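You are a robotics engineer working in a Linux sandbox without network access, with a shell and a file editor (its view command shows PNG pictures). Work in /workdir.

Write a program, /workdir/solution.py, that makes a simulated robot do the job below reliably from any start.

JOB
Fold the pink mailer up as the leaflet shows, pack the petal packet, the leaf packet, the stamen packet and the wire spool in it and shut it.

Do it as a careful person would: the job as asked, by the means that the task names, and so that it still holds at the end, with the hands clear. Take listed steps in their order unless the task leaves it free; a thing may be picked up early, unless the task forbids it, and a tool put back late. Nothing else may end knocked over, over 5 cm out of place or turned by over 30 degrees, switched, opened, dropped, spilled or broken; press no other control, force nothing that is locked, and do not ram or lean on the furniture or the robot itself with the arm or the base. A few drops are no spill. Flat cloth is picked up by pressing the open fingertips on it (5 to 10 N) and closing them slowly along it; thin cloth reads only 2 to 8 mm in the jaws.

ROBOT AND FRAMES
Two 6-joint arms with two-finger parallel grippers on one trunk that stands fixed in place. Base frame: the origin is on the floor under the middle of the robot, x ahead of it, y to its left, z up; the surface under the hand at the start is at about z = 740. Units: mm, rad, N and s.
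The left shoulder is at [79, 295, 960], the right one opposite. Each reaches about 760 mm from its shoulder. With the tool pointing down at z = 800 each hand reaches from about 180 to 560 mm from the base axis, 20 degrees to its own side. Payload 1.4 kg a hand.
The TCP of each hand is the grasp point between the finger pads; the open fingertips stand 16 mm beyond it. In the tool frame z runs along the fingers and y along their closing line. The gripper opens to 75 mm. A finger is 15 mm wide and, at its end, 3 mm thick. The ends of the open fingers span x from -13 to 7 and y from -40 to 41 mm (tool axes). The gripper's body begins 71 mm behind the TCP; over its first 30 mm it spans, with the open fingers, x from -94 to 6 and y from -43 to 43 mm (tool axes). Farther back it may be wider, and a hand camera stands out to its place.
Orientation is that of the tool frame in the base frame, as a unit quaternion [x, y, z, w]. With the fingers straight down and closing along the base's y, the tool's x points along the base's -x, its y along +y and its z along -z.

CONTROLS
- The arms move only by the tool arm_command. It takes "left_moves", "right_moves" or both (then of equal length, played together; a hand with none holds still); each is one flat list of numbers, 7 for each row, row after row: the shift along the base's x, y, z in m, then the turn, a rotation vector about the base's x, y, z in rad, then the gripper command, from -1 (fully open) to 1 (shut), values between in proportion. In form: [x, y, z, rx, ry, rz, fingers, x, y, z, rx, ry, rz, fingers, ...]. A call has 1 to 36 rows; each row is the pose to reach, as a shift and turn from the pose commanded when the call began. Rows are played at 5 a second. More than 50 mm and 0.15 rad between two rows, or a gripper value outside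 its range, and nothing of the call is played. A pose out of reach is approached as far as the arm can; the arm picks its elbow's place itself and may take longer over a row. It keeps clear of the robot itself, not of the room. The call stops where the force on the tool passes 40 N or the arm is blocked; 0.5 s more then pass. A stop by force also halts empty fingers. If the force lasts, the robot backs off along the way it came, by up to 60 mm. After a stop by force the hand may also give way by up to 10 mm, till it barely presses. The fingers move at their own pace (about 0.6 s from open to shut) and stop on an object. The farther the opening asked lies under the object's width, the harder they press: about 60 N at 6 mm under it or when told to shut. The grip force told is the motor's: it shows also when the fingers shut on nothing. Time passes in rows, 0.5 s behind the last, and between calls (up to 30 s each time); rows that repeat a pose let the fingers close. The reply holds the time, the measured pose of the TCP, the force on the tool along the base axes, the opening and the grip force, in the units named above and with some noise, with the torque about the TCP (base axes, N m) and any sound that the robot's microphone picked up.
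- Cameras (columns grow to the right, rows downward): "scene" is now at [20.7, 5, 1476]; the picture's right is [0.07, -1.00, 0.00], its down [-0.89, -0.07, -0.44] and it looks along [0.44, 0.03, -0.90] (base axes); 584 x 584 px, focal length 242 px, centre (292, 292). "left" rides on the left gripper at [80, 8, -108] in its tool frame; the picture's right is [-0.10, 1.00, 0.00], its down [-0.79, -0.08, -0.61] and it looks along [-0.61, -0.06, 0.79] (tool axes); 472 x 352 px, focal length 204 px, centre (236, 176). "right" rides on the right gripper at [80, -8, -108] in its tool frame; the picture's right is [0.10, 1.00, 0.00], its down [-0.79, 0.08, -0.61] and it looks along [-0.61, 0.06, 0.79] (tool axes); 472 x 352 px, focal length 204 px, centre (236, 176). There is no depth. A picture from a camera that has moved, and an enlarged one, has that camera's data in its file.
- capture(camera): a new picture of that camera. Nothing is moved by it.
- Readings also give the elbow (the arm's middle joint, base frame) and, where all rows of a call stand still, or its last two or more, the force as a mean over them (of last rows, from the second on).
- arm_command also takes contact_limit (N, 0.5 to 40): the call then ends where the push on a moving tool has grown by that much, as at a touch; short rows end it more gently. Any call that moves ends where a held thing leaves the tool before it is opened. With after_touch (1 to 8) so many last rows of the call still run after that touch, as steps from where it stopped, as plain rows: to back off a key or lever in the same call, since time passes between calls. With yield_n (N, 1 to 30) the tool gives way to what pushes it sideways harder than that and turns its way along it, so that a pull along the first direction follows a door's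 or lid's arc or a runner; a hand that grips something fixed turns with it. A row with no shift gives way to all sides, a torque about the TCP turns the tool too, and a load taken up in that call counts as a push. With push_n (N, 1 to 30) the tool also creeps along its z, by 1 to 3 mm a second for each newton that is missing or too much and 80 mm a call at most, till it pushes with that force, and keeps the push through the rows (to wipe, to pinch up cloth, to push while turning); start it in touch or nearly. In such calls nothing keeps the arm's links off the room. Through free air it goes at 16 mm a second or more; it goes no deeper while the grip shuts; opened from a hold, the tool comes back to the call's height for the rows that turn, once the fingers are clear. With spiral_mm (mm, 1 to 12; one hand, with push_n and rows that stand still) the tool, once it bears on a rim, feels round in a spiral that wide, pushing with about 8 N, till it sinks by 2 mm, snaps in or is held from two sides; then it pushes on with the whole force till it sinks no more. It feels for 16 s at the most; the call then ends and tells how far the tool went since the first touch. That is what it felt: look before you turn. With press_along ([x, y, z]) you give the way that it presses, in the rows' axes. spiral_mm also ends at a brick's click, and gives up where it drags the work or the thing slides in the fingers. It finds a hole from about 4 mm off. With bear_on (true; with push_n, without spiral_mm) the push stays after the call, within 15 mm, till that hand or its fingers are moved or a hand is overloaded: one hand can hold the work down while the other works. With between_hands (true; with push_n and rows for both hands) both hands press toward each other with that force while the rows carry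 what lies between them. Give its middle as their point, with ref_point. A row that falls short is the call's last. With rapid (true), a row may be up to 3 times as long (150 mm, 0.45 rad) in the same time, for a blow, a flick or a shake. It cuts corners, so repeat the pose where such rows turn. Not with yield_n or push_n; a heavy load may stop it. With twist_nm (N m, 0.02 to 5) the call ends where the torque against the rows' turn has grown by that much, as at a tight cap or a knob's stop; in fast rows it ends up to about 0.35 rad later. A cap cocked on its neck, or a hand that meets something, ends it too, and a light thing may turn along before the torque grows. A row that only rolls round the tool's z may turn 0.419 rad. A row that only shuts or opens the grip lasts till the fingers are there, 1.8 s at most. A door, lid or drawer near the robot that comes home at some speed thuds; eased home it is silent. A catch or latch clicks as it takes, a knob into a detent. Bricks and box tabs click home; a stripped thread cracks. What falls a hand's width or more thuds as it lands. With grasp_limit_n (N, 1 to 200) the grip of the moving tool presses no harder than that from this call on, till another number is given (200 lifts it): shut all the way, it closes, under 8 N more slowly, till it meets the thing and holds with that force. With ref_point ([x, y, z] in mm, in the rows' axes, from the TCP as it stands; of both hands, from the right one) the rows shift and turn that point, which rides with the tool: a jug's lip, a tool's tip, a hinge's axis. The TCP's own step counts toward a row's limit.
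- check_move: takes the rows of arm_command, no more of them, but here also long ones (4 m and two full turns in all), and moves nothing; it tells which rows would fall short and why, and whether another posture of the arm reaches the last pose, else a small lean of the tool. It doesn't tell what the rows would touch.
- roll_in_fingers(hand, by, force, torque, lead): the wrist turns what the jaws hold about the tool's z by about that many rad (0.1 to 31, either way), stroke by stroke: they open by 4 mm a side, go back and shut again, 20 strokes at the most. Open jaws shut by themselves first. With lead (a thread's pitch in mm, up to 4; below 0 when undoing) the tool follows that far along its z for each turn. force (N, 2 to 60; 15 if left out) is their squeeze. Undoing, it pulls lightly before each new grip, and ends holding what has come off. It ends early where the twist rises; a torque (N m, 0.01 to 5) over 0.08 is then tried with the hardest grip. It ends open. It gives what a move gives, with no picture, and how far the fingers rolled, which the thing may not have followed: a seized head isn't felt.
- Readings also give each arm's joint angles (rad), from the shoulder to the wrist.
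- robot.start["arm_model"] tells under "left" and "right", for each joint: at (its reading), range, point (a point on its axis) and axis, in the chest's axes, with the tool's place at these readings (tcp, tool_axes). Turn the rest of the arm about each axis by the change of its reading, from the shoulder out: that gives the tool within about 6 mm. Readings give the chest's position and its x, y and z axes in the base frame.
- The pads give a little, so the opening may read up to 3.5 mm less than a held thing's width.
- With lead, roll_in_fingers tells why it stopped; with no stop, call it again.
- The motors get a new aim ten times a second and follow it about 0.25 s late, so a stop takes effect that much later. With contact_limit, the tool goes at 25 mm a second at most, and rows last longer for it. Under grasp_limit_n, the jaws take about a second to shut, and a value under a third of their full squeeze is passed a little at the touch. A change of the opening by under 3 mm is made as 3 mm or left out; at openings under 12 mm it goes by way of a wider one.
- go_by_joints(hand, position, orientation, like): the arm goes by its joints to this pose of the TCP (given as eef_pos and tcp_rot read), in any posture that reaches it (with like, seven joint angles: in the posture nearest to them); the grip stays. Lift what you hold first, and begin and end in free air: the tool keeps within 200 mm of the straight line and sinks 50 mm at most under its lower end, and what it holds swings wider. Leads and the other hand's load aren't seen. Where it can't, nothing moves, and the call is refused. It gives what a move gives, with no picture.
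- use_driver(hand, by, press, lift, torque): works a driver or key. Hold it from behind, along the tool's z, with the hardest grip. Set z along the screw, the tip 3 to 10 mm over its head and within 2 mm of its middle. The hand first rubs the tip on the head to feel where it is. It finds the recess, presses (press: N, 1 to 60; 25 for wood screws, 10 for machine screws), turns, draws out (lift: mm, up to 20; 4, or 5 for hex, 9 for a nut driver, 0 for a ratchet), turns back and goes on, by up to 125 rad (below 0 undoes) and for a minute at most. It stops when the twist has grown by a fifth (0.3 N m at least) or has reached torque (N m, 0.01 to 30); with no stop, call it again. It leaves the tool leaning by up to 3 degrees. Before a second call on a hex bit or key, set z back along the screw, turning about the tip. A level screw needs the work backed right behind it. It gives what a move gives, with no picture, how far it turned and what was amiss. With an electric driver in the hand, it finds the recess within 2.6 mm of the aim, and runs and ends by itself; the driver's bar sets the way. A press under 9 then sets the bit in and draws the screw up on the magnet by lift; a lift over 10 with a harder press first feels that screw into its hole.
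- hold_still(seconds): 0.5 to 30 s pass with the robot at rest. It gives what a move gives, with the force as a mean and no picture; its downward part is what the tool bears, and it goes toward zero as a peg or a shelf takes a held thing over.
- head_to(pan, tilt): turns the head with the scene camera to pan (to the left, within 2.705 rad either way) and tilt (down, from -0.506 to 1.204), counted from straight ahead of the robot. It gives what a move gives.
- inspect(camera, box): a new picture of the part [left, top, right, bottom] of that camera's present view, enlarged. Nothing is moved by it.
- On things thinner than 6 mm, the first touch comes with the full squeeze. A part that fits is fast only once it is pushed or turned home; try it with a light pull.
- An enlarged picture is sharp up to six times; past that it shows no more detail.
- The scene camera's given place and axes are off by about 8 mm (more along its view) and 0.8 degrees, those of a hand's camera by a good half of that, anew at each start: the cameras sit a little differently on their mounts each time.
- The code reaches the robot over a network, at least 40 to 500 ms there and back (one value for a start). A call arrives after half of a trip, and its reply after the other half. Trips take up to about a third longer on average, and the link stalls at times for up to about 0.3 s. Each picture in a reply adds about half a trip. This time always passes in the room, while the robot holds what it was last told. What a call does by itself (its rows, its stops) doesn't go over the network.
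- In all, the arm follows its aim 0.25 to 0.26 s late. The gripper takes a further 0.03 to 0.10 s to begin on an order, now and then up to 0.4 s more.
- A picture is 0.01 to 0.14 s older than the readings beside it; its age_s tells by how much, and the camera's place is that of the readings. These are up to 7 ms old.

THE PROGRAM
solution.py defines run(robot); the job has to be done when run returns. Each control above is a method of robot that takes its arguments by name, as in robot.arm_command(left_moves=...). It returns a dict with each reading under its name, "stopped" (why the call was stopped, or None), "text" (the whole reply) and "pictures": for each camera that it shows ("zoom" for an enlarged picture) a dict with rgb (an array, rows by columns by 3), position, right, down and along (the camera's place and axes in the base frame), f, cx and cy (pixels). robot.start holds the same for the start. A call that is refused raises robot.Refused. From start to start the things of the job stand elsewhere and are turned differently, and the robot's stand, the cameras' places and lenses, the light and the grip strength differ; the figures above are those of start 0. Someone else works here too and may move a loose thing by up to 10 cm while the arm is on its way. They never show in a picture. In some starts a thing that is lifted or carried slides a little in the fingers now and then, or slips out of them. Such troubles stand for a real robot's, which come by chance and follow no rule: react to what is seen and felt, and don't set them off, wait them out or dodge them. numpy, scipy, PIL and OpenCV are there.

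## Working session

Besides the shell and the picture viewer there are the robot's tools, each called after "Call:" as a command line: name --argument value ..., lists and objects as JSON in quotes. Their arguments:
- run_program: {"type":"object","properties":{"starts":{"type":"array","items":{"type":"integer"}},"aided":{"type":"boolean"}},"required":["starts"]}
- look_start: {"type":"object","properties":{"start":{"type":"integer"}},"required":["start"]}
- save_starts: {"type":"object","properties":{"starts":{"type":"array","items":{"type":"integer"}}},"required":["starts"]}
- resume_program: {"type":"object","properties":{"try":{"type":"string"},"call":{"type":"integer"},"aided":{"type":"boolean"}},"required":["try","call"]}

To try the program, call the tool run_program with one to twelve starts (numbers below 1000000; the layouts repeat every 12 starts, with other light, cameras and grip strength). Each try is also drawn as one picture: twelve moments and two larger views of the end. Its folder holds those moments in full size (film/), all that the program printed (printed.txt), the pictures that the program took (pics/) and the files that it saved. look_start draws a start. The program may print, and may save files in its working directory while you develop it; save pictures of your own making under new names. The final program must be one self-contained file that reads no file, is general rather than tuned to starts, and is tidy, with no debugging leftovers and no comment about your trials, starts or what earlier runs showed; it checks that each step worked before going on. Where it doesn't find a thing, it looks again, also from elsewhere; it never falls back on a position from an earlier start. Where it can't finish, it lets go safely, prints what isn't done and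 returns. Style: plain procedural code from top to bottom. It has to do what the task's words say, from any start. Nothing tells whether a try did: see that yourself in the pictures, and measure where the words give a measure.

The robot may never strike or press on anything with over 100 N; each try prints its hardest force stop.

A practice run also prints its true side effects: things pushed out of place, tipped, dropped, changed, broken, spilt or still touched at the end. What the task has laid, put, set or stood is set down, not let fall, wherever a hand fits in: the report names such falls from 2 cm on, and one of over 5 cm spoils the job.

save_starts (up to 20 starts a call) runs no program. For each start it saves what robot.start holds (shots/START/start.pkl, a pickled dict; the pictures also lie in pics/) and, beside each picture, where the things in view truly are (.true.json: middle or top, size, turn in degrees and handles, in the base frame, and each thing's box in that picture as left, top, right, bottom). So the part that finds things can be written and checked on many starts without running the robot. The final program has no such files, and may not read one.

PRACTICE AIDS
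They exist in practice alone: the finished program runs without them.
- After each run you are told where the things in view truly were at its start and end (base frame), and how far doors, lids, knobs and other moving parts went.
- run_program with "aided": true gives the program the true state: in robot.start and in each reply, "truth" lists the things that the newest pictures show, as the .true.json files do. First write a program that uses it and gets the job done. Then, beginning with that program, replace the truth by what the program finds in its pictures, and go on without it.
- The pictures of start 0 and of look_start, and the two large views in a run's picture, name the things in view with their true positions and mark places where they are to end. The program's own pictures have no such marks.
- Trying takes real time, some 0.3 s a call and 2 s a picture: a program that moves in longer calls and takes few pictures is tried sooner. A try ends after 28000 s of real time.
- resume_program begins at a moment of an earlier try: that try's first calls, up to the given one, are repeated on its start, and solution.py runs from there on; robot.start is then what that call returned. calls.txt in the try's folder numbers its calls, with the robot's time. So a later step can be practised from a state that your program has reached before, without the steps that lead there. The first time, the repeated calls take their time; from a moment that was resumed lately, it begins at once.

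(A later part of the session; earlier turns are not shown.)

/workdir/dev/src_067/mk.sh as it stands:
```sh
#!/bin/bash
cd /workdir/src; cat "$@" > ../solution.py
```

```bash
cd /workdir; src/mk.sh p1_core.py p2_vision.py p3_steps.py p4_things.py p5_main.py; cp -r src dev/src_068; python3 -m pyflakes solution.py; awk '{ if (length($0)>m) m=length($0) } END {print m}' solution.py; sed -n 1,370p solution.py
```

```text
127
"""Folds the pink mailer as its leaflet shows, packs the three packets and the spool in it and shuts it.

Lengths are in mm, forces in N and angles in degrees, but for the joints' angles, which are in rad.
A hand's pose is the point p between its fingertips and its tool axes R.
The mailer's frame lies on the table under the middle of its floor: X to the right, Y toward the lid, Z up.
"""
from collections import Counter
from itertools import product

import cv2
import numpy as np
from scipy.ndimage import map_coordinates
from scipy.optimize import least_squares
from scipy.spatial.transform import Rotation

TABLE = 740.0
UP = np.array([0, 0, 1.0])
NONE = np.zeros(3)
COMPASS = np.array([(1.0, 0, 0), (0, 1, 0), (-1, 0, 0), (0, -1, 0)])
LEFT, RIGHT = HANDS = ('left', 'right')
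SIDE = {LEFT: 1, RIGHT: -1}
OTHER = {LEFT: RIGHT, RIGHT: LEFT}

world = {}   # the robot, its last reply and what is known of the cameras and the table
arms = {}    # for each hand: its arm's models and what it was last told
mailer = {}  # its place x, y, the bearing of its lid, and the angle of each panel's crease


class Setback(Exception):
    """A step did not go as planned."""


# ---------------------------------------------------------------- geometry

def vec(*values):
    return np.array(values, float)


def norm(v):
    return np.linalg.norm(v, axis=-1)


def wrap(angle, period=360):
    return (angle + period / 2) % period - period / 2


def level(angle):
    """The level unit vector at this angle from x."""
    return vec(np.cos(np.radians(angle)), np.sin(np.radians(angle)), 0)


def turn(axis, angle):
    """The rotation by this angle about a unit axis."""
    K = np.array([[0, -axis[2], axis[1]], [axis[2], 0, -axis[0]], [-axis[1], axis[0], 0]])
    return np.eye(3) + np.sin(np.radians(angle)) * K + (1 - np.cos(np.radians(angle))) * K @ K


def to_rotvec(R):
    return Rotation.from_matrix(R).as_rotvec()


def from_rotvec(v):
    return Rotation.from_rotvec(v).as_matrix()


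def tool(roll=0, toward=0, lean=0):
    """Tool axes of a hand that points down, is rolled about the vertical and then leans toward a bearing."""
    return turn(level(toward + 90), lean) @ turn(UP, roll) @ np.diag([-1., 1, -1])


# ---------------------------------------------------------------- the mailer's shape

def mirror(outline):
    return [(-X, Y) for X, Y in outline[::-1]]


def cut_blank():
    """For each panel: the panel it hangs on, a point of their crease, the way out across it, and its outline."""
    panels = {}
    for name, parent, Y, way, half in (
            ('floor', None, 0, 0, [(98.3, -56.5), (98.3, 56.5)]),
            ('front', 'floor', -56.5, -1, [(0.1, -107.5), (7.4, -110.6), (10.5, -118), (94.8, -118), (94.8, -56.5)]),
            ('back', 'floor', 56.5, 1, [(94.8, 56.5), (94.8, 117.5), (86.8, 119.5)]),
            ('lid', 'back', 119.5, 1, [(86.8, 119.5), (86.8, 229.6)]),
            ('tuck', 'lid', 229.6, 1, [(81.8, 229.6), (81.8, 266.5), (79.2, 276), (72.2, 283.6), (62, 286.6)])):
        panels[name] = parent, vec(0, Y, 0), vec(0, way, 0), half + mirror(half)
    for h in HANDS:
        for name, parent, outline in (
                (' outer', 'floor', [(98.3, -57.8), (161.2, -57.8), (161.2, 57.8), (98.3, 57.8)]),
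                (' top', h + ' outer', [(161.2, -53.8), (168, -53.8), (168, 53.8), (161.2, 53.8)]),
                (' inner', h + ' top', [(168, -53.8), (227.6, -50.4), (227.6, 50.4), (168, 53.8)]),
                (' front ear', 'front', [(94.8, -116.5), (122, -114.6), (146, -100.8), (146, -63), (142.5, -59.5),
                                         (94.8, -59.5)]),
                (' back ear', 'back', [(94.8, 59.5), (142.5, 59.5), (146, 63), (146, 101.3), (122, 115.6),
                                       (94.8, 117.5)]),
                (' wing', 'lid', [(86.8, 122), (99, 124.6), (114.2, 134.7), (126.8, 149), (140.2, 168.5),
                                  (140.2, 203.7), (86.8, 222.6)])):
            out = vec(-SIDE[h], 0, 0)
            panels[h + name] = parent, out * outline[0][0], out, mirror(outline) if h == LEFT else outline
    return panels


PANELS = cut_blank()


def panel_poses(shape):
    """For each panel the rotation and shift that take a point of the flat blank into the base frame."""
    poses = {'floor': (turn(UP, shape['bearing'] - 90), vec(shape['x'], shape['y'], TABLE + 1.5))}
    for name, (parent, crease, out, _) in PANELS.items():
        if parent:
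            R, t = poses[parent]
            folded = R @ turn((out[1], -out[0], 0), shape[name])
            poses[name] = folded, t + (R - folded) @ crease
    return poses


def on_panel(name, X, Y, angles=()):
    """A point of a panel and the normal of its inner face, with some creases at other angles than they are now."""
    R, t = panel_poses({**mailer, **dict(angles)})[name]
    return t + R @ vec(X, Y, 0), R[:, 2]


def along(X, Y, Z=0):
    """A vector of the mailer's frame in the base frame."""
    return turn(UP, mailer['bearing'] - 90) @ vec(X, Y, Z)


def at(X, Y, Z=0):
    """A point of the mailer's frame in the base frame."""
    return vec(mailer['x'], mailer['y'], TABLE) + along(X, Y, Z)


def local(p):
    """A point of the base frame in the mailer's frame."""
    return (p - at(0, 0)) @ turn(UP, mailer['bearing'] - 90)


def aim(roll=0, toward=0, lean=0, h=LEFT):
    """tool() counted from the lid's bearing; mirrored if h is the right hand."""
    return tool(mailer['bearing'] + SIDE[h] * roll, mailer['bearing'] + SIDE[h] * toward, lean)


# ---------------------------------------------------------------- the arms

TIP = vec(0, 0, 16)                                    # the point between the fingertips, from the TCP
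JOINTS = [0, 1, 3, 4, 5, 6]
STIFFNESS = vec(80, 80, 80, 10, 10, 10)                # of the motors, N m / rad
FLEX = 0.125 / STIFFNESS                               # of the links behind them, rad / N m
STICTION = vec(5.5, 20, 14.5, 12, 12, 11.5) / 1000     # how far a joint stays behind its aim
BIAS = vec(0, -2, -2, 0, 0, 0) / 1000
BACKLASH = 0.0017
WEIGHTS = vec(1.4, 1.0, 0.45, 0.4, 0.75) * 9.81
HULL = np.array([(x, y, z) for x, half, z in ((10, 56, -78), (-94, 56, -78), (98, 21, -108), (98, 21, -142))
                 for y in (-half, half)], float)       # corners of the gripper's body and of its camera


def arm_model(given):
    limits = np.array(given['range'])[JOINTS] + [0.06, -0.06]
    limits[2, 0] = 0.55  # a straighter elbow may flip over
    axes = np.array(given['axis'])[JOINTS]
    return dict(zero=np.array(given['at'])[JOINTS], limits=limits, axes=axes / norm(axes)[:, None],
                points=np.array(given['point'])[JOINTS] + 960 * UP, tcp=np.array(given['tcp']) + 960 * UP,
                R=Rotation.from_matrix(np.array(given['tool_axes']).T).as_matrix())


def corrected(model, errors):
    """The model of the arm as it is. errors: six joint offsets, the camera's mount (6) and the arm's foot (6)."""
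    R, foot = from_rotvec(errors[15:]), model['points'][0]
    return dict(model, zero=model['zero'] - errors[:6], axes=model['axes'] @ R.T, R=R @ model['R'],
                points=(model['points'] - foot) @ R.T + foot + errors[12:15],
                tcp=R @ (model['tcp'] - foot) + foot + errors[12:15])


def chain(model, q):
    """The hand's pose at these joint angles, and each joint's axis and a point on it."""
    R, t, axes, points = np.eye(3), NONE, [], []
    for axis, point, angle in zip(model['axes'], model['points'], np.degrees(q - model['zero'])):
        axes.append(R @ axis)
        points.append(R @ point + t)
        R = R @ turn(axis, angle)
        t = points[-1] - R @ point
    return R @ (model['tcp'] + model['R'] @ TIP) + t, R @ model['R'], np.array(axes), np.array(points)


def pose(model, q):
    return chain(model, q)[:2]


def torques(model, q, force, point):
    """Joint torques of a force at a point of the hand, and those of the arm's own weight."""
    p, R, axes, points = chain(model, q)
    pushing = np.cross(axes, p + R @ point - points) @ force
    centres = np.vstack([(points[1:-1] + points[2:]) / 2, points[5] + 45 * R[:, 2]])
    levers = np.array([WEIGHTS[max(j - 1, 0):] @ (centres[max(j - 1, 0):] - points[j]) for j in range(6)])
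    return pushing / 1000, np.cross(levers, axes)[:, 2] / 1000


def joints_for(model, p, R, q):
    """Joint angles near q for a pose, and by how many mm and degrees they miss it. The lean gives way first."""
    low, high = model['limits'].T
    for _ in range(60):
        now, axes_now, axes, points = chain(model, q)
        miss = np.r_[p - now, 40 * to_rotvec(R @ axes_now.T)]
        J, free = np.vstack([np.cross(axes, now - points).T, 40 * axes.T]), np.ones(6, bool)
        for _ in range(3):
            step = np.linalg.solve((J * free).T @ (J * free) + (2 + miss @ miss / 20) * np.eye(6), (J * free).T @ miss)
            stuck = ((q <= low) & (step < 0)) | ((q >= high) & (step > 0))
            if not stuck.any():
                break
            free &= ~stuck
        if abs(step).max() < 2e-5:
            break
        q = np.clip(q + step * min(1, 0.2 / abs(step).max()), low, high)
    return q, norm(miss[:3]), np.degrees(norm(miss[3:]) / 40)


def posture(h, p, R):
    """joints_for() in the arm's usual posture, from wherever the arm is now."""
    model, tries = arms[h]['true'], []
    for roll in (0, -1.5, 1.5):
        tries.append(joints_for(model, p, R, vec(model['zero'][0], 0.3, 1.6, 1.0, 1.57, roll)))
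        if sum(tries[-1][1:]) < 0.2:
            break
    return min(tries, key=lambda found: sum(found[1:]))


def within_reach(h, p, R, floor=25):
    """Whether the hand can take this pose at ease, its body clear of the table and of the robot's own plate."""
    if (p + HULL @ R.T)[:, 2].min() < TABLE + floor:
        return False
    q, off, askew = posture(h, p, R)
    p, R = pose(arms[h]['read'], q)
    from_plate = norm(np.maximum(abs(p + HULL @ R.T) - (160, 450, 850), 0)).min()
    return off + askew < 0.5 and from_plate > 26 and abs(q[:, None] - arms[h]['true']['limits']).min() > 0.08


def motor_angles(h):
    return np.array(world['reply'][h + '_joint angles'])[JOINTS]


def link_angles(h):
    """The links' angles: those read at the motors, with flex and backlash."""
    arm, q = arms[h], motor_angles(h)
    pushing, weight = torques(arm['read'], q, arm['F'], arm['at'])
    return q + FLEX * (weight - pushing) - BACKLASH * arm['way']


def where(h):
    return pose(arms[h]['true'], link_angles(h))


def opening(h):
    return world['reply'][h + '_opening']


def take_stock(h):
    """Count the arm's next moves from where it is."""
    arm, R = arms[h], Rotation.from_quat(world['reply'][h + '_tcp_rot']).as_matrix()
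    arm.update(told=(world['reply'][h + '_eef_pos'] + R @ TIP, R), motors=motor_angles(h), way=np.zeros(6), F=NONE,
               at=NONE, g=opening(h))
    arm.update(q=link_angles(h), p=where(h)[0], R=where(h)[1])


def lay_rows(h, way_points, speed):
    """Rows along way points. A way point may give: a place p, a shift `by` from it, tool axes R, the opening g,
    a force F that the hand is to exert at its point `at`, a speed v (mm a row) or a number of rows n, and `swing`
    to turn the hand as its joints have it. What it leaves out stays as it was."""
    model, last, rows = arms[h]['true'], arms[h], []
    for point in way_points:
        goal = {key: point.get(key, last[key]) for key in ('p', 'R', 'g', 'F', 'at')}
        goal['p'] = goal['p'] + point.get('by', NONE)
        q, pace = last['q'], point.get('v', speed)
        twist = to_rotvec(goal['R'] @ last['R'].T)
        swing = (posture(h, goal['p'], goal['R']) if point.get('swing') else joints_for(model, goal['p'], goal['R'], q))[0] - q
        length, angle = norm(goal['p'] - last['p']), max(norm(twist), abs(swing).max())
        n = point.get('n') or int(np.ceil(max(1, length / pace, angle / min(0.13, pace * 0.008))))
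        parts = list(np.arange(1, n + 1) / n)
        if point is way_points[-1] and 'n' not in point and length + 200 * angle > 8 * n:
            parts[-1:] = 1 - vec(0.4, 0.12, 0) / n
        for t in parts:
            p, R = last['p'] + (goal['p'] - last['p']) * t, from_rotvec(twist * t) @ last['R']
            if point.get('swing') and t < 1:
                q = last['q'] + swing * t
                R = pose(model, q)[1]
            q, off, _ = joints_for(model, p, R, q)
            if off > 25:
                raise Setback(f'the {h} hand does not reach')
            rows.append(dict(goal, q=q, p=p, R=R, F=last['F'] + (goal['F'] - last['F']) * t))
        last = rows[-1]
    return rows


def allow_for_softness(h, rows):
    """Give each row the motor angles that bring the soft, sticking arm to its pose with its force."""
    model, last = arms[h]['read'], arms[h]
    for row in rows:
        row['way'] = np.clip(last['way'] + (row['q'] - last['q']) / 0.0015, -1, 1)
        pushing, weight = torques(model, row['q'], row['F'], row['at'])
        motors = row['q'] + pushing / STIFFNESS + FLEX * (pushing - weight) + row['way'] * (STICTION + BACKLASH) + BIAS
        row['motors'] = np.clip(motors, model['limits'][:, 0] - 0.05, model['limits'][:, 1] + 0.05)
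        row['told'] = pose(model, row['motors'])
        last = row


def change(old, new):
    """Shift (m) and turn of the TCP between two poses."""
    return np.r_[(new[0] - old[0] - (new[1] - old[1]) @ TIP) / 1000, to_rotvec(new[1] @ old[1].T)]


def move(ways, speed=30, **options):
    """Take the hands, together, along their way points; ways holds one or a list of them for each hand that moves."""
    rows = {h: lay_rows(h, way if isinstance(way, list) else [way], speed) for h, way in ways.items()}
    count = max(map(len, rows.values()))
    for h in rows:
        rows[h] += [dict(rows[h][-1]) for _ in range(count - len(rows[h]))]
        allow_for_softness(h, rows[h])
    steps, last = [], arms
    for i in range(count):
        step = {h: rows[h][i] for h in rows}
        changes = np.array([change(last[h]['told'], step[h]['told']) for h in rows])
        parts = int(np.ceil(max(norm(changes[:, :3]).max() / 0.044, norm(changes[:, 3:]).max() / 0.135)))
        for j in range(1, parts):
            between = {h: last[h]['motors'] + (step[h]['motors'] - last[h]['motors']) * j / parts for h in rows}
            steps.append({h: dict(step[h], motors=q, told=pose(arms[h]['read'], q)) for h, q in between.items()})
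        steps.append(step)
        last = step
    for i in range(0, len(steps), 36):
        play(steps[i:i + 36], options)


def play(steps, options):
    moves = {h + '_moves': [float(x) for step in steps
                            for x in (*change(arms[h]['told'], step[h]['told']), 1 - 2 * min(step[h]['g'], 75) / 75)]
             for h in steps[0]}
    reply = world['reply'] = world['robot'].arm_command(**moves, **options)
    world['clicks'][world['listening']] += (reply.get('heard') or '').count('click')
    for h, row in steps[-1].items():
        arms[h].update(row)
    if reply['stopped'] or 'short' in reply['text'] or 'reach' in reply['text']:
        for h in steps[0]:
            take_stock(h)
        raise Setback(reply['stopped'] or 'a move fell short')


def aim_anew(h):
    """After a stop the arm's aim is only roughly known: give it one."""
    reply = world['reply']
    place = dict(position=list(reply[h + '_eef_pos']), orientation=list(reply[h + '_tcp_rot']))
    take_stock(h)
    world['reply'] = world['robot'].go_by_joints(hand=h, like=list(reply[h + '_joint angles']), **place)


def wait(seconds):
    world['reply'] = world['robot'].hold_still(seconds=seconds)


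def stand_by(*hands, x=330, y=380):
    """Bring hands to where they do not hide the mailer."""
    move({h: dict(p=vec(x, SIDE[h] * y, 930), R=tool(), F=NONE, swing=True) for h in hands or HANDS}, speed=42)


def clear_view():
    """Bring the hands to where they hide nothing on the table."""
    stand_by(x=210, y=470)


# ---------------------------------------------------------------- pictures

def as_view(picture):
    """A picture as its camera's data, its brightness, and how red and how blue it is against green."""
python3.13: No module named pyflakes
```

```bash
cd /workdir; sed -n 366,790p solution.py
```

```text
# ---------------------------------------------------------------- pictures

def as_view(picture):
    """A picture as its camera's data, its brightness, and how red and how blue it is against green."""
    rgb = np.log(cv2.GaussianBlur(picture['rgb'].astype(np.float32), (0, 0), 0.7) + 8)
    return dict(position=np.array(picture['position'], float), f=picture['f'], centre=vec(picture['cx'], picture['cy']),
                axes=np.column_stack([picture['right'], picture['down'], picture['along']]),
                bright=np.exp(rgb.max(2)), red=rgb[..., 0] - rgb[..., 1], blue=rgb[..., 2] - rgb[..., 1])


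def project(view, points):
    """Column and row of points of the base frame, counted from the middle of the first pixel."""
    seen = (points - view['position']) @ view['axes']
    return view['centre'] - 0.5 + view['f'] * seen[..., :2] / np.maximum(seen[..., 2:], 1)


def cast(view, pixels, z=TABLE):
    """The points at height z that these pixels show."""
    rays = np.insert((pixels + 0.5 - view['centre']) / view['f'], 2, 1, axis=-1) @ view['axes'].T
    return view['position'] + rays * (z - view['position'][2]) / rays[..., 2:]


def sample(image, pixels, outside=0.0):
    return map_coordinates(image, [pixels[..., 1], pixels[..., 0]], order=1, cval=outside)


def shifted(view, errors):
    return dict(view, position=view['position'] + errors[:3], axes=from_rotvec(errors[3:6]) @ view['axes'])


def scene_view(points):
    """A picture of the scene camera, enlarged to these points."""
    pixels = project(world['scene'], np.array(points))
    box = np.clip(np.r_[pixels.min(0), pixels.max(0) + 1], 0, np.tile(2 * world['scene']['centre'], 2))
    reply = world['robot'].inspect(camera='scene', box=[int(edge) for edge in box])
    return shifted(as_view(reply['pictures']['zoom']), world['scene errors'])


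def hand_view(h):
    """A picture of a hand's camera, with the camera's place in the tool frame and the links' angles."""
    view, (p, R) = as_view(world['robot'].capture(camera=h)['pictures'][h]), pose(arms[h]['read'], motor_angles(h))
    return dict(view, position=(view['position'] - p) @ R, axes=R.T @ view['axes'], q=link_angles(h))


def placed(view, model, errors):
    """A hand_view() with the camera's place in the base frame."""
    p, R = pose(model, view['q'])
    return dict(view, position=p + R @ (view['position'] + errors[6:9]),
                axes=R @ from_rotvec(errors[9:12]) @ view['axes'])


def over_table(view, far):
    """The mask of a picture's part that shows the room in front of the robot, up to x = far."""
    x, y, _ = cast(view, np.indices(view['red'].shape)[::-1].T).T
    return (x > 150) & (x < far) & (abs(y) < 500)


def learn_colours(views):
    """Redness and blueness of the card and of the table's wood, as this camera has them."""
    red, blue, bright = np.hstack([np.array([view['red'], view['blue'], view['bright']])[:, over_table(view, 640)]
                                   for view in views])
    warm = (red + np.maximum(blue, 0) > 0.14) & (red < 0.6) & (blue > -1) & (blue < 0.3) & (bright > 90)
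    split = -0.2
    for _ in range(8):
        card, wood = (vec(np.median(red[warm & part]), np.median(blue[warm & part]))
                      for part in (blue > split, blue < split))
        split = (card[1] + wood[1]) / 2
    return card, wood


def card_and_wood(view, colours):
    """Masks of what has the card's colour, also where it is overexposed, and of what has the wood's."""
    card, wood = colours
    red, blue, bright = view['red'], view['blue'], view['bright']
    bluer = blue > (card[1] + wood[1]) / 2
    pink = (red > min(card[0] * 0.55, card[0] - 0.125)) & (red < card[0] + 0.45)
    pink |= (bright > 252) & (red + blue > card.sum() * 0.3)
    return pink & bluer & (bright > 22), ~bluer & (red > wood[0] * 0.4) & (bright > 50)


def largest(mask):
    _, labels, stats, _ = cv2.connectedComponentsWithStats(np.uint8(mask))
    return labels == 1 + np.argmax(np.r_[stats[1:, cv2.CC_STAT_AREA], 0])


def square(size):
    return np.ones((int(size) | 1,) * 2, np.uint8)


# ---------------------------------------------------------------- the mailer in a picture

def number_blank():
    """A map of the flat blank, a pixel a mm, that holds each panel's number; its origin is at (300, 300)."""
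    numbers = np.full((600, 600), -1, np.int16)
    for number, (*_, outline) in enumerate(PANELS.values()):
        cv2.fillPoly(numbers, [np.int32(np.round(np.array(outline) + 300))], number)
    return numbers


def trace_cut_edges():
    """Points 4 mm apart on the blank's cut edges: their panels' numbers, places, outward normals, and whether
    they lie on the outline rather than in a slit."""
    found = []
    for number, (*_, outline) in enumerate(PANELS.values()):
        for a, b in zip(np.array(outline), np.roll(outline, -1, axis=0)):
            length = norm(b - a)
            for t in np.arange(2, length - 1.9, 4) / length:
                point, out = a + (b - a) * t, vec(b[1] - a[1], a[0] - b[0]) / length
                free = [BLANK[tuple(np.int32(np.round(point + out * gap + 300))[::-1])] < 0 for gap in (1.6, 6)]
                if free[0]:
                    found.append((number, (*point, 0), (*out, 0), free[1]))
    return [np.array(column) for column in zip(*found)]


BLANK = number_blank()
EDGE_PANELS, EDGE_POINTS, EDGE_NORMALS, ON_OUTLINE = trace_cut_edges()
OUTLINES = [np.insert(np.array(outline, float), 2, 0, axis=1) for *_, outline in PANELS.values()]


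def mark_card(view, colours=None):
    """Add maps of the card's faces (1, else -1, and 0 where the background may look the same), of contours, and of
    cut edges, which show as thin pale lines. Colours are given for the picture of a hand's camera."""
    mm = view['f'] / norm(vec(420, 0, TABLE + 60) - view['position'])
    was_pink, was_pale = 0, 1
    if colours is None:
        colours, first = world['colours'], world['first view']
        scale = view['f'] / first['f']
        enlarge = np.c_[scale * np.eye(2), view['centre'] - 0.5 - scale * (first['centre'] - 0.5)]
        was_pink, was_pale = (cv2.warpAffine(first[key], enlarge, view['red'].shape[::-1]) for key in ('pink', 'pale'))
    pink, wood = card_and_wood(view, colours)
    faces = np.select([pink, ~wood & (view['bright'] > 245)], [1 - was_pink, 1 - was_pale], -1).astype(np.float32)
    pale = np.clip((colours[0][0] - view['red']) / max(0.7 * colours[0][0], 0.17), 0, 1)
    lines = cv2.morphologyEx(pale, cv2.MORPH_TOPHAT, square(7 * mm))
    slope = np.hypot(*np.gradient(np.log(view['bright']))) + np.hypot(*np.gradient(view['blue']))
    return dict(view, mm=mm, faces=faces, lines=cv2.GaussianBlur(lines, (0, 0), mm),
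                contours=cv2.GaussianBlur(np.minimum(slope * 8, 1), (0, 0), mm))


def silhouette(view, poses):
    mask = np.zeros(view['faces'].shape, np.uint8)
    for outline, (R, t) in zip(OUTLINES, poses.values()):
        face = 1.5 * np.sign((view['position'] - t) @ R[:, 2]) * UP
        cv2.fillPoly(mask, [np.int32(8 * project(view, (outline + face) @ R.T + t))], 1, shift=3)
    return mask


def likeness(view, shape):
    """How well a mailer of this shape explains a picture: about the mm² of card that it accounts for."""
    poses = panel_poses(shape)
    mask = silhouette(view, poses)
    faces = cv2.mean(view['faces'], mask)[0] * cv2.countNonZero(mask) / view['mm'] ** 2

    R, t = (np.array(part) for part in zip(*poses.values()))
    eyes = np.einsum('pi,pij->pj', view['position'] - t, R)
    near = 1.5 * np.sign(eyes) * UP
    rays = eyes[EDGE_PANELS] - EDGE_POINTS
    rays /= norm(rays)[:, None]
    facing, length = (rays * EDGE_NORMALS).sum(1), np.hypot((rays * EDGE_NORMALS).sum(1), rays[:, 2])
    points = EDGE_POINTS + near[EDGE_PANELS] * (facing < 0.2)[:, None]
    points = np.einsum('nij,nj->ni', R[EDGE_PANELS], points) + t[EDGE_PANELS]
    flat = (points[None] - t[:, None]) @ R
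    part = flat[..., 2:] / (flat[..., 2:] - eyes[:, None, 2:] + 1e-9)
    through = np.clip(flat + (eyes[:, None] - flat) * part + 300.5, 0, 599).astype(int)
    hidden = ((BLANK[through[..., 1], through[..., 0]] == np.arange(len(R))[:, None]) & (part[..., 0] > 0.003)).any(0)
    pixels = project(view, points)
    return faces + ~hidden @ (40 * facing * (facing > 0.2) * (sample(view['lines'], pixels) - 0.15)
                              + 12 * length * (sample(view['contours'], pixels) - 0.3))


def fit_shape(views, shape, creases):
    """Change a shape's place and the angles of these creases till it explains the pictures best.
    Where they tell little, a crease keeps its angle."""
    expected = {name: shape[name] for name in creases}
    most = {name: 115 if 'inner' in name else 93 if name == 'lid' else 102 for name in creases}
    slides = [{'x': 1}, {'y': 1}, {'bearing': 0.5}]
    folds = [{name: 1} for name in creases]
    pairs = [{'back': 1, 'lid': -1.3}, {'lid': 1, 'tuck': -2}]
    pairs += [{h + ' outer': 1, h + other: -2} for h in HANDS for other in (' top', ' inner')]
    folds += [pair for pair in pairs if set(pair) <= set(creases)]

    def best_of(way, sizes):
        trials = [{**shape, **{key: shape[key] + size * part for key, part in way.items()}} for size in sizes]
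        return max((trial for trial in trials if all(-45 < trial[name] < most[name] for name in creases)),
                   default=shape, key=lambda trial: sum(likeness(view, trial) for view in views) - sum(
                       5 * min(abs(trial[name] - angle), 30) for name, angle in expected.items()))

    for reach, ways in ((16, slides), (6, slides), (2, slides), (None, folds), (2, slides + folds), (None, folds),
                        (1, slides + folds), (0.5, slides + folds)):
        for _ in range(8 if reach else 1):
            before = shape
            for way in ways:
                shape = best_of(way, (0, -reach, reach) if reach else np.arange(-120, 121, 3))
            if shape == before:
                break
    return shape


def unexplained(view, shape):
    """The share of the card in a picture that lies outside a shape."""
    card = largest(cv2.morphologyEx(np.uint8(view['faces'] > 0), cv2.MORPH_OPEN, square(5)))
    return 1 - cv2.dilate(silhouette(view, panel_poses(shape)), square(4 * view['mm']))[card].mean() if card.any() else 1


def search(view, shapes):
    """The place, anywhere in a picture, at which one of these shapes fits best."""
    def middle(mask):
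        return cast(view, np.argwhere(mask)[:, ::-1].mean(0), TABLE + 20)

    card = largest(cv2.morphologyEx(np.uint8((view['faces'] > 0) & over_table(view, 800)), cv2.MORPH_OPEN, square(3)))
    if not card.any():
        raise Setback('the mailer is not in view')
    guesses = [dict(shape, x=420, y=0, bearing=bearing) for shape in shapes for bearing in range(-180, 180, 6)]
    for guess in guesses:
        guess['x'], guess['y'], _ = (420, 0, 0) + middle(card) - middle(silhouette(view, panel_poses(guess)))
    return fit_shape([view], max(guesses, key=lambda guess: likeness(view, guess)), [])


def mark_outside(view, colours):
    """Add a map of how many pixels each one lies outside the card (inside: below 0), and of where that is sure."""
    card, wood = card_and_wood(view, colours)
    card = largest(cv2.morphologyEx(np.uint8(card), cv2.MORPH_OPEN, square(3)))
    wood = cv2.morphologyEx(np.uint8(wood), cv2.MORPH_OPEN, square(5)) > 0
    to_card, to_wood = (cv2.distanceTransform(np.uint8(~mask), cv2.DIST_L2, cv2.DIST_MASK_PRECISE)
                        for mask in (card, wood))
    hidden = cv2.morphologyEx(np.uint8(~card & ~wood), cv2.MORPH_OPEN, square(5))
    hidden[[0, -1]] = hidden[:, [0, -1]] = 1
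    return dict(view, outside=cv2.GaussianBlur(to_card - to_wood, (0, 0), 1), sure=1.0 - cv2.dilate(hidden, square(9)))


def outline_pixels(view, shape):
    """Where the flat blank's outline lies in a picture; of an edge that faces the camera its foot shows."""
    R, t = panel_poses(shape)['floor']
    points, normals = EDGE_POINTS[ON_OUTLINE] @ R.T + t, EDGE_NORMALS[ON_OUTLINE] @ R.T
    points[:, 2] += np.where(((view['position'] - points) * normals).sum(1) > 0, -0.8, 1.5)
    return project(view, points)


def fit_outline(views, pixels_of, spreads):
    """The errors, of about these spreads, with which pixels_of(errors) lie on the blank's outline in all views,
    and the share of the outline that then does."""
    errors = np.zeros(len(spreads))
    for tolerance in (20, 10, 5, 2.5, 1.5, 1.2):
        seen = [sample(view['sure'], pixels) > 0.5 for view, pixels in zip(views, pixels_of(errors))]

        def misfit(scaled):
            found = np.concatenate([sample(view['outside'], np.clip(pixels[use], 0, vec(*view['sure'].shape[::-1]) - 1))
                                    for view, pixels, use in zip(views, pixels_of(scaled * spreads), seen)])
            return np.r_[found / np.hypot(1, found / tolerance) / 4, scaled]

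        fit = least_squares(misfit, errors / spreads + 1e-3, diff_step=1e-2, max_nfev=8)
        errors = fit.x * spreads
    misses = fit.fun[:-len(spreads)]
    return errors, np.sum(abs(misses) < 0.25) / max(len(misses), 100)


# ---------------------------------------------------------------- the things to pack in a picture

SIZES = {'petal packet': (64, 46, 18), 'leaf packet': (60, 36, 17), 'stamen packet': (50, 30, 17),
         'wire spool': (40, 40, 17)}


def coloured_patches(view, name, colours, near=None):
    """The hulls of the patches in a thing's colour that lie over the table, or near a place, the largest first."""
    red, blue = view['red'] - colours[1][0], view['blue'] - colours[1][1]
    mask = {'petal packet': (red > 0.55) & (blue > 0.15), 'leaf packet': (red < -0.35) & (blue < 0.05),
            'stamen packet': (red > -0.25) & (blue < -0.5), 'wire spool': (red < -0.38) & (blue > 0.55)}[name]
    mask = cv2.morphologyEx(np.uint8(mask & (view['bright'] > 35)), cv2.MORPH_CLOSE, square(5))
    patches = []
    for blob in cv2.findContours(mask, cv2.RETR_EXTERNAL, cv2.CHAIN_APPROX_NONE)[0]:
        hull = np.float32(cv2.convexHull(blob))
        outline = cast(view, hull[:, 0], TABLE + 10)
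        area, (x, y, _) = cv2.contourArea(np.float32(outline[:, :2])), outline.mean(0)
        if (60 < area < 7000 and world['edge'] - 30 < x < world['edge'] + 520 and abs(y) < 610
                and (near is None or norm(near[:2] - (x, y)) < 135)):
            patches.append((area, hull))
    return [hull for _, hull in sorted(patches, key=lambda patch: -patch[0])[:3]]


def coloured_corners(size, place):
    """Corners of a thing's coloured part: the whole of a packet, the round label of the spool."""
    length, width, height = size
    if length == width:
        corners = [16.5 * level(angle) + height * UP for angle in range(0, 360, 30)]
    else:
        corners = [(X * length / 2, Y * width / 2, Z * height) for X in (-1, 1) for Y in (-1, 1) for Z in (0, 1)]
    return np.array(corners) @ turn(UP, place[2]).T + (*place[:2], TABLE)


def find_thing(view, name, colours, near=None):
    """A thing's x, y and the bearing of its long side, or None if the picture does not show it whole.
    A packet may also stand on its edge."""
    length, width, height = SIZES[name]
    sizes = [(length, width, height)] + [(length, height, width)] * (length > width)
    for size, hull in product(sizes, coloured_patches(view, name, colours, near)):
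        def overlap(place):
            outline = cv2.convexHull(np.float32(project(view, coloured_corners(size, place))))
            common = cv2.intersectConvexConvex(hull, outline)[0]
            return common / (cv2.contourArea(hull) + cv2.contourArea(outline) - common)

        x, y, _ = cast(view, hull[:, 0], TABLE + 10).mean(0)
        place = max((vec(x, y, bearing) for bearing in range(0, 180, 15)), key=overlap)
        for step in (6, 6, 3, 3, 1.5, 1.5, 0.7, 0.4):
            for way in np.diag([1, 1, 2]):
                place = max((place + way * step * k for k in (0, -1, 1)), key=overlap)
        if overlap(place) > 0.6:
            return place
    return None


# ---------------------------------------------------------------- looking round

def table_view():
    return scene_view([(x, y, TABLE) for x in (140, 900) for y in (-640, 640)])


def mailer_view():
    """A picture of the mailer as it is expected to be, with a margin."""
    corners = np.vstack([outline @ R.T + t for outline, (R, t) in zip(OUTLINES, panel_poses(mailer).values())])
    return scene_view(np.vstack([corners + 50 * way for way in COMPASS]))


def locate(name, overview):
    """find_thing() in pictures enlarged to the patches of the thing's colour in an overview."""
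    for hull in coloured_patches(overview, name, world['colours']):
        spot = cast(overview, hull[:, 0], TABLE + 10).mean(0)
        place = find_thing(scene_view(spot + 110 * COMPASS), name, world['colours'], spot)
        if place is not None:
            return place
    return None


def seen_from_hand(h, name, near=None):
    return find_thing(placed(hand_view(h), arms[h]['true'], arms[h]['errors']), name, arms[h]['colours'], near)


def survey():
    """Learn the colours, the table's extent and the background, and find the flat blank."""
    view = world['first view'] = table_view()
    world['colours'] = learn_colours([view])
    pink, wood = card_and_wood(view, world['colours'])
    blank = largest(cv2.morphologyEx(np.uint8(pink & over_table(view, 780)), cv2.MORPH_OPEN, square(5)))
    apart = cv2.dilate(np.uint8(blank), square(7)) == 0
    view['pink'], view['pale'] = (cv2.dilate(np.float32(mask & apart), square(3))
                                  for mask in (pink, ~wood & (view['bright'] > 150)))
    view['table'] = np.float32(blank | wood & (view['bright'] > 0.6 * np.median(view['bright'][wood])))
    rows = [x for x in range(150, 400, 5) if np.mean(on_table([(x, y) for y in range(-300, 301, 10)])) < 0.7]
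    world['edge'] = max(rows, default=150)
    mailer.update(search(mark_card(view), [{name: 0 for name in PANELS if name != 'floor'}]))


def find_mailer(creases):
    """Fit the mailer's place and these creases to a new picture, which is returned. If the mailer is not as
    expected, it is searched for on the whole table, also in the shape that it was last seen in."""
    for again in (False, True):
        if again:
            mailer.update(search(mark_card(table_view()), [mailer, world['last seen']]))
        view = mark_card(mailer_view())
        mailer.update(fit_shape([view], dict(mailer), creases))
        if unexplained(view, mailer) < 0.04:
            break
    world['last seen'] = dict(mailer)
    return view


def side_view():
    """A picture of the box from the left, where the angles of its lid and tuck flap show."""
    p = vec(min(mailer['x'] - 40, 480), mailer['y'] + 215, TABLE + 205)
    move({LEFT: [dict(p=p, R=tool(90, 90, 68), g=75, swing=True), dict(n=1)]}, speed=40)
    return mark_card(placed(hand_view(LEFT), arms[LEFT]['true'], arms[LEFT]['errors']), arms[LEFT]['colours'])


def on_table(places):
    view = world['first view']
    return sample(view['table'], project(view, np.insert(np.array(places, float), 2, TABLE, axis=1))) > 0.5


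def calibrate_scene_camera():
    """Fit the scene camera's mount, and the flat blank's place, to the blank's outline."""
    view = mark_outside(mailer_view(), world['colours'])

    def blank(errors):
        return {**mailer, **{key: mailer[key] + error for key, error in zip(('x', 'y', 'bearing'), errors[6:])}}

    errors, share = fit_outline([view], lambda errors: [outline_pixels(shifted(view, errors), blank(errors))],
                                vec(8, 8, 12, 0.014, 0.014, 0.014, 40, 40, 5))
    if share < 0.6:
        raise Setback('the flat mailer was not found')
    world['scene errors'] = errors[:6]
    world['first view'] = shifted(world['first view'], errors)
    mailer.update(blank(errors))
    world['last seen'] = dict(mailer)


def calibrate_arm(h):
    """Look at the flat blank from many poses, and fit the arm's errors to those pictures."""
    chance, poses = np.random.default_rng(len(h)), []
    while len(poses) < 12:
        roll = -30 * SIDE[h] + chance.uniform(-100, 100)
        p = vec(390, (at(0, 40)[1] + 80 * SIDE[h]) / 2, TABLE) + chance.uniform((-70, -100, 50), (90, 100, 100))
        R = from_rotvec(chance.uniform(-0.65, 0.65, 3) * (1, 1, 0)) @ tool(roll)
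        if within_reach(h, p, R, floor=70) and (p + HULL @ R.T)[:, 0].max() < 580:
            poses.append((roll, p, R))
    views = []
    for _, p, R in sorted(poses, key=lambda entry: entry[0]):
        move({h: [dict(p=p + 15 * UP, R=R, g=0, swing=True), dict(p=p, n=2), dict(n=1)]}, speed=42)
        views.append(hand_view(h))
    stand_by(h)
    colours = learn_colours([placed(view, arms[h]['read'], np.zeros(18)) for view in views])
    views = [mark_outside(view, colours) for view in views]

    def pixels_of(errors):
        model = corrected(arms[h]['read'], errors)
        return [outline_pixels(placed(view, model, errors), mailer) for view in views]

    errors, share = fit_outline(views, pixels_of, np.repeat([0.03, 0.07, 5, 0.008, 20, 0.03], 3))
    if share < 0.7:
        raise Setback(f'the {h} hand did not see the mailer where it was expected')
    arms[h].update(true=corrected(arms[h]['read'], errors), errors=errors, colours=colours)
    arms[h]['p'], arms[h]['R'] = pose(arms[h]['true'], arms[h]['q'])


# ---------------------------------------------------------------- way points on the card

def beside(h, out, Y, Z=0):
```

```bash
cd /workdir; sed -n 788,1130p solution.py
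```

```text
# ---------------------------------------------------------------- way points on the card

def beside(h, out, Y, Z=0):
    """A point of the mailer's frame, this far out toward a hand's side."""
    return at(-SIDE[h] * out, Y, Z)


def behind(name, X, Y, gap, angles):
    """The point this far behind the middle of a panel's card, and the way in which a push there folds it."""
    p, normal = on_panel(name, X, Y, angles)
    return p - gap * normal, normal


def finger(p, R, g, toward=-UP):
    """The way point that brings one fingertip of the open hand to p: the one that lies farther toward a direction."""
    offset = np.sign(R[:, 1] @ toward) * g / 2
    return dict(p=p - offset * R[:, 1], R=R, g=g, at=vec(0, offset, 0))


def riding(h, name, X, Y, slant, angles=()):
    """The way point of a hand that has a panel between its jaws. It comes from its own side, and by `slant` from
    the panel's far end."""
    R, t = panel_poses({**mailer, **dict(angles)})[name]
    z, y = level(slant) * (SIDE[h], -1, 0), -SIDE[h] * UP
    return dict(p=t + R @ vec(-SIDE[h] * X, Y, 0), R=R @ np.column_stack([np.cross(y, z), y, z]), at=NONE, v=14)


def bulge(R, normal):
    """How far the last 22 mm of the shut fingers stand out from their tip in a direction."""
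    x, y, z = normal @ R
    return max(abs(y) * (3 + back / 7) + max(6 * x, -(5 + 0.86 * back) * x) - back * z for back in (0, 22))


def spring(angle, length, rest=0):
    """The moment (N mm) with which a crease of this length resists, when it is folded beyond where it rests."""
    return length * np.radians(np.clip(angle - rest, 0, 17 + 0.37 * max(angle - 17, 0)))


def drawn_back(point, distance, **more):
    """A way point on the way to another one, this far back along the fingers."""
    return dict(point, by=-distance * point['R'][:, 2], **more)


def take_panel(ways, grip, distance, g):
    """Bring open jaws round panels, along the fingers, and shut them."""
    move({h: [drawn_back(way, distance, g=g, swing=True, v=40), dict(way, v=20)] for h, way in ways.items()})
    move({h: dict(g=0, n=7) for h in ways}, grasp_limit_n=grip)


def leave(h, g, distance):
    """Way points that open the jaws and draw the hand back along its fingers."""
    return [dict(F=NONE, n=2), dict(g=g, n=3), dict(by=-distance * arms[h]['R'][:, 2], v=20)]


def expect(angles):
    """Note where creases should rest now; from here on, pictures are searched for them."""
    mailer.update(angles)
    world['creased'] |= set(angles)


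# ---------------------------------------------------------------- moving the mailer

def slide_blank(x, y, bearing):
    """Press two fingertips on the flat blank and draw it toward a place."""
    missing = wrap(bearing - mailer['bearing'])
    start, end = at(0, 45), vec(x - 20 * (abs(missing) > 30), y, TABLE) + 45 * level(bearing)
    angle = np.clip(2.3 * missing, -75, 75) * (start[0] - end[0] < 60)
    spots = {h: at(0, 15, 3) + 112 * SIDE[h] * level(90 - angle / 2) for h in HANDS}
    move({h: [dict(p=spots[h] + 60 * UP, R=tool(-60 * SIDE[h], 120 * SIDE[h], 22), g=0, at=NONE, swing=True, v=40),
              dict(p=spots[h] + 8 * UP)] for h in HANDS})
    paths = {h: [start + (end - start) * t + turn(UP, angle * t) @ (spots[h] - start) for t in np.linspace(0, 1, 9)]
             for h in HANDS}
    n = int(max(norm(path[1] - path[0]) for path in paths.values()) / 12) + 1
    move({h: [dict(p=path[0], n=2), dict(F=-3.5 * UP, n=2)]
          + [dict(p=b, F=-3.5 * UP + 1.6 * (b - a) / (norm(b - a) + 0.1), n=n) for a, b in zip(path, path[1:])]
          + [dict(n=1)] for h, path in paths.items()})
    move({h: [dict(F=NONE, n=2), dict(by=50 * UP, v=20)] for h in HANDS})
    mailer['bearing'] += 0.42 * angle
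    mailer['x'], mailer['y'], _ = end - along(0, 45)


def on_front(k, angle=88, lift=0):
    """The way point of the hand that has the front wall between its jaws."""
    X, Y, *stance = arms[k]['hold']
    return dict(p=on_panel('front', X, Y, {'front': angle})[0] + lift * UP, at=NONE, F=NONE,
                R=turn(along(1, 0), 90 - angle) @ aim(*stance))


def take_front(k, X=None):
    """Grip the front wall: with a hand that leans out to its side, or with an upright one at X."""
    Y = -89 if world['packed'] else -80.5
    arms[k]['hold'] = (-38 * SIDE[k], Y, -90 * SIDE[k], 90 * SIDE[k], 35) if X is None else (X, Y, 90)
    take_panel({k: on_front(k, min(90, mailer['front'] + 4))}, grip=40, distance=80, g=60)
    if not 0.3 < opening(k) < 8:
        raise Setback('the front wall is not between the jaws')
    arms[k]['hold'] = (local(where(k)[0])[0], *arms[k]['hold'][1:])


def carry(k, x, y, bearing):
    """Take the mailer to a place by its front wall, and hold it down there."""
    move({k: dict(on_front(k, lift=5), n=2)})
    mailer.update(x=x, y=y, bearing=bearing, front=88)
    move({k: [dict(on_front(k, lift=5), v=14), dict(on_front(k), n=2), dict(F=-8 * UP, n=2)]})
    feel_place(k)


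def feel_place(k):
    """Take the mailer's place from that of the hand on its front wall."""
    p, R = where(k)
    across = R[:, 1] * np.sign(R[:, 1] @ along(0, 1))
    mailer['bearing'] = np.degrees(np.arctan2(across[1], across[0]))
    mailer['x'], mailer['y'], _ = at(0, 0) + p - on_front(k)['p']


def work_place(step):
    """Where the mailer is to lie for a step, with all of it on the table: x, y and the lid's bearing."""
    x, margin, y, bearing = {'front': (390, 135, 40, -60), 'back': (388, 85, 48, -42), 'sides': (410, 115, 0, 0),
                             'lid': (515, 0, 0, 1)}[step]
    return max(x, world['edge'] + margin), y, bearing


def lies_at(x, y, bearing, off=18, askew=6):
    return np.hypot(mailer['x'] - x, mailer['y'] - y) < off and abs(wrap(mailer['bearing'] - bearing)) < askew


# ---------------------------------------------------------------- front and back wall

def pin_floor(k):
    p = at(0, 26, 3)
    move({k: [dict(p=p + 60 * UP, R=aim(90, -30, 25), g=0, at=NONE, swing=True), dict(p=p + 3 * UP, v=20)]},
         grasp_limit_n=200)
    move({k: [dict(p=p - 2 * UP, n=2), dict(F=-3 * UP, n=2), dict(F=-16 * UP, n=4)]})


def get_under_front():
    """The right hand grips the front wall's edge against a fingertip on the floor, and rolls it up a little;
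    a left finger slips under it. Tells whether the grip held."""
    def rolled(angle, g):
        R = turn(along(-1, 0), angle - 2.3) @ aim(90)
        return dict(finger(at(80, -50, 3), R, g, along(0, 1)), n=1)

    flat, start = aim(90, 180, 68), rolled(0, 75)
    move({RIGHT: [drawn_back(start, 70, swing=True, n=0), drawn_back(start, 4, v=20, n=0)],
          LEFT: [dict(finger(at(-80, -135, 60), flat, 75), swing=True), dict(finger(at(-80, -129, 6), flat, 75), v=20)]})
    move({RIGHT: [dict(start, at=0.3 * start['at'], n=2), dict(F=-22 * UP, n=5),
                  dict(rolled(0, 70), at=0.3 * start['at'], g=63, n=4)]}, grasp_limit_n=200)
    move({RIGHT: [dict(rolled(angle, 66), g=g) for angle, g in ((6, 60), (12, 60), (16, 57))]})
    held = world['reply']['right_finger_force'] > 2.5
    if held:
        move({LEFT: dict(finger(at(-80, -103, 5), flat, 75), n=4)})
    move({RIGHT: [dict(by=along(0, -7, 2), g=75, F=NONE, n=4), dict(by=along(0, 15, 50))]})
    return held


def push_front(angles, R, g, rest):
    for angle in angles:
        p, normal = behind('front', -60, -104.5, 3.5, {'front': angle})
        yield dict(finger(p, R(angle), g), F=normal * 1.2 * spring(angle, 205, rest) / 48, v=12)


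def raise_front():
    """Raise the front wall with a finger that lies flat under it."""
    def flat(_):
        return aim(90, 180, 68)

    if not get_under_front():
        move({LEFT: dict(by=60 * UP)})
        return
    expect({'front': 46})
    pin_floor(RIGHT)
    move({LEFT: [*push_front((25, 35, 50, 65, 80, 95, 102), flat, 75, 0)]})
    wait(2)
    move({LEFT: [*push_front((80, 65, 50), flat, 75, 50), dict(by=along(0, -50)), dict(by=50 * UP)],
          RIGHT: [dict(n=6), dict(F=NONE, n=2), dict(by=90 * UP)]})


def fold_front():
    """Bend the front wall well over, so that it stays upright."""
    def steeper(angle):
        return aim(90, 180, np.clip(180 - angle, 48, 55))

    rest = mailer['front']
    start = next(push_front([min(rest, 50) - 8], steeper, 0, 180))
    pin_floor(RIGHT)
    move({LEFT: [dict(start, by=along(0, -45, 50), swing=True), dict(start, by=along(0, -35)), dict(start, v=12)]})
    expect({'front': 82})
    move({LEFT: [*push_front((50, 65, 80, 100, 110, 120, 130, 138, 146), steeper, 0, rest)]})
    wait(6)
    move({LEFT: [*push_front((130, 115, 100, 85, 70), steeper, 0, 85), dict(by=along(0, -30, 70))],
          RIGHT: [dict(n=10), dict(F=NONE, n=2), dict(by=90 * UP)]})


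def raise_back():
    """Lift the mailer by its front wall, lay its lid on a finger, and raise the back wall with that finger."""
    def pushing(angles, rest):
        for angle in angles:
            lever = np.interp(angle, (10, 80), (105, 80))
            p, normal = behind('back', 74, 56.5 + lever, 3, {'back': angle})
            yield dict(finger(p, turn(along(1, 0), 0.6 * max(0, angle - 25)) @ aim(0, -90, 68), 75), v=12,
                       F=normal * (spring(angle, 205, rest) + 24 * level(angle)[0]) / lever)

    take_front(LEFT, -15)
    move({LEFT: dict(on_front(LEFT, 90, 110), v=15)})
    mailer.update(zip(('x', 'y', 'bearing'), work_place('back')))
    move({LEFT: dict(on_front(LEFT, 90, 110), v=12)})
    path = [finger(at(*p), aim(0, -90, 68), 75) for p in ((165, 168, 70), (158, 165, 6), (112, 165, 6), (76, 160, 8))]
    move({RIGHT: [dict(path[0], swing=True), dict(path[1], v=20)]})
    move({RIGHT: path[2:]}, speed=10)
    move({LEFT: [dict(on_front(LEFT, 90, 15), F=along(0, 0.7), v=15), dict(on_front(LEFT, 90), n=3), dict(n=2)]})
    feel_place(LEFT)
    inner = finger(at(-15, -28, 8), aim(90, 0, 1), 56, along(0, 1))
    move({LEFT: [dict(g=56, n=4), dict(inner, v=8), dict(by=-5 * UP, n=2), dict(F=-16 * UP, n=4)]})
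    expect({'back': 56, 'lid': 5, 'left wing': 0, 'right wing': 10})
    move({RIGHT: [*pushing((20, 35, 50, 65, 80, 95, 105), 0)]})
    wait(5)
    move({RIGHT: [*pushing((90, 75, 62), 65), dict(by=along(85, 0), F=NONE)]})
    move({LEFT: leave(LEFT, 56, 85)})


def fold_back():
    """Pin the left side of the blank and bend the back wall well over, so that it stays upright."""
    def pushing(lever, angles, rest):
        for angle in angles:
            p, normal = behind('back', 5, 56.5 + lever, 5, {'back': angle})
            yield dict(p=p, R=aim(45, -45, np.interp(angle, (60, 85, 110, 140), (72, 64, 50, 35))), g=0, v=12,
                       F=normal * 1.2 * (spring(angle, 205, rest) + 24 * level(angle)[0]) / lever)

    rest = mailer['back']
    start = dict(next(pushing(92, [min(rest, 60) - 6], 180)), F=NONE)
    move({RIGHT: [dict(p=at(165, 160, 60), R=aim(30, -60, 66), g=0, at=NONE, swing=True),
                  dict(p=at(25, 185, 55), R=start['R']), start],
          LEFT: [dict(p=at(-198, -10, 55), R=aim(0, 180, 7), g=52, at=NONE, swing=True), dict(p=at(-198, -10, 8), v=20),
                 dict(by=-6 * UP, n=2), dict(F=-20 * UP, n=4)]}, grasp_limit_n=200)
    expect({'back': 92, 'left back ear': -24, 'right back ear': -24})
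    move({RIGHT: [*pushing(92, (55, 70, 85, 100, 110, 120, 130, 138), rest)]})
    wait(2)
    move({RIGHT: [*pushing(92, (120, 105, 90, 70), 80), *pushing(56, [64], 80)]})
    move({RIGHT: [*pushing(56, (85, 100, 115, 130, 140, 150, 160), 70)]})
    wait(4)
    move({RIGHT: dict(F=1.5 * arms[RIGHT]['F'], n=4)})
    wait(8)
    move({RIGHT: [*pushing(56, (140, 120, 105, 90, 75), 92), dict(by=along(60, 50, 30), F=NONE)]})
    move({LEFT: [dict(F=NONE, n=2), dict(by=along(-10, 0, 80))]})


def bring(step):
    take_front(LEFT, -15)
    carry(LEFT, *work_place(step))
    move({LEFT: leave(LEFT, 56, 85)})


# ---------------------------------------------------------------- ears and side walls

def fold_ear(h, name):
    """Push an ear in, well past square, with the shut fingers."""
    def pushing(angles, rest, gap=0):
        for angle in angles:
            stance = (75, 90, 40) if front else [np.interp(angle, (0, 40, 70, 100, 125, 146), column) for column in (
                (9, 24, 43, 14, 2, 1), (88, 115, 134, 145, 165, 182), (50, 54, 55, 55, 50, 50))]
            R, lever = aim(*stance, h=h), 36 if front else np.interp(angle, (70, 100), (32, 36))
            p, normal = on_panel(name, -(95 + lever) * SIDE[h], -86 if front else 78.5, {name: angle})
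            yield dict(p=p - normal * (1.5 + gap + bulge(R, normal)), R=R, g=0, at=NONE, v=12 if front else 7,
                       F=normal * spring(angle, 57, rest) / lever)

    front, rest, out = 'front' in name, mailer[name], -SIDE[h]
    start = next(pushing([min(rest, 0) - 8], 0, 10 if front else 20))
    move({h: [dict(start, by=along(60 * out, 0, 50), swing=True, v=40), dict(start, by=along(30 * out, 0, 5)),
              dict(start, v=20)]}, grasp_limit_n=200)
    expect({name: 88})
    world['tries'][name] += 1
    move({h: [*pushing((min(rest, 0), 10, 30, 50, 70, 85, 100, 115, 128, 138, 146), rest)]})
    wait(4)
    move({h: [*pushing((130, 115, 100, 85, 70), 92), dict(by=along(50 * out, -10, 30), F=NONE)]})


def fold_ears(h, names):
    k = OTHER[h]
    take_front(k)
    for name in names:
        carry(k, work_place('sides')[0], 0, 15 * SIDE[h] * ('back' in name))
        move({k: dict(F=-13 * UP, n=2)})
        fold_ear(h, name)
    move({k: leave(k, 56, 85)})


def right_lid(h):
    """Grip a wing, pull the back wall upright by it, and bend it and the lid back, out of the side wall's way."""
    def gripping(back, lid, wing):
        return riding(h, name, 110, 183, 35, {'back': back, 'lid': lid, name: wing})

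    k, name, x = OTHER[h], h + ' wing', work_place('sides')[0]
    take_front(k)
    carry(k, x - 10, 0, 20 * SIDE[h])
    take_panel({h: gripping(mailer['back'], mailer['lid'], mailer[name])}, grip=40, distance=70, g=70)
    peak = gripping(93, -10, -27)
    crease = (on_panel('lid', -87 * SIDE[h], 119.5, {'back': 93})[0] - peak['p']) @ peak['R']
    move({h: [gripping(85, -3, 0), dict(peak, F=along(0, -3.2), at=crease), dict(n=10)],
          k: [dict(n=2), dict(F=along(0, 2.5, -10), n=5)]})
    expect({'back': 88, 'lid': -3, name: -10})
    move({h: dict(gripping(89, -5, -12), F=along(0, -0.5)), k: dict(F=-8 * UP, n=2)})
    move({h: leave(h, 50, 75)})
    carry(k, x, 0, 0)
    move({k: leave(k, 56, 85)})


def side_angles(h, outer, top, inner):
    return {h + ' outer': outer, h + ' top': top, h + ' inner': inner}


def raise_side(h):
    """Tilt the mailer, lay its side on a finger, and raise the outer wall with that finger."""
    def pushing(angles, rest):
        for angle in angles:
            angles = side_angles(h, min(angle, 90), max(angle - 90, 0), 0)
            p, normal = behind(h + name, -reach * SIDE[h], -8, 3, angles)
            yield dict(finger(p, flat, 75), F=normal * spring(angle, 115, rest) / (reach - 98), v=12)

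    k = OTHER[h]
    name, reach = (' inner', 195) if mailer[h + ' top'] + mailer[h + ' inner'] < 20 else (' outer', 150)
    take_front(k)
    carry(k, *work_place('sides'))
    flat, down = aim(0, 90, 68, h), dict(p=arms[k]['p'], R=arms[k]['R'], n=5)
    tilt, edge = turn(along(0, SIDE[h]), 7.5), beside(k, 98, 0)
    move({h: [dict(finger(beside(h, 250, -8, 70), flat, 75), swing=True),
              dict(finger(beside(h, 245, -8, 8), flat, 75), v=20)],
          k: [dict(F=NONE, n=2), dict(p=edge + tilt @ (down['p'] - edge), R=tilt @ down['R'], n=5)]})
    move({h: dict(finger(beside(h, reach, -8, 10 if reach > 160 else 6), flat, 75), v=12)})
    move({k: [down, dict(F=-12 * UP, n=3)]})
    expect(side_angles(h, 48, mailer[h + ' top'], mailer[h + ' inner']))
    move({h: [*pushing((20, 35, 50, 65, 80, 90, 110), 0)]})
    wait(2)
    move({h: [*pushing((80, 60), 50), dict(by=along(-60 * SIDE[h], 0), F=NONE)]})
    move({k: leave(k, 56, 85)})


def fold_side(h):
    """Fold the inner wall over the ears and down, pinch the two walls together and press their tabs home."""
    def pushing(outer, top, inner, g, lean, force):
        p, normal = behind(h + ' inner', -213 * SIDE[h], -8, 4, side_angles(h, outer, top, inner))
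        R = turn(along(0, -SIDE[h]), lean) @ aim(0, 180, 35, h)
        return dict(finger(p, R, g, along(SIDE[h], 0)), F=normal * force, v=10)

    def astride(outer):
```

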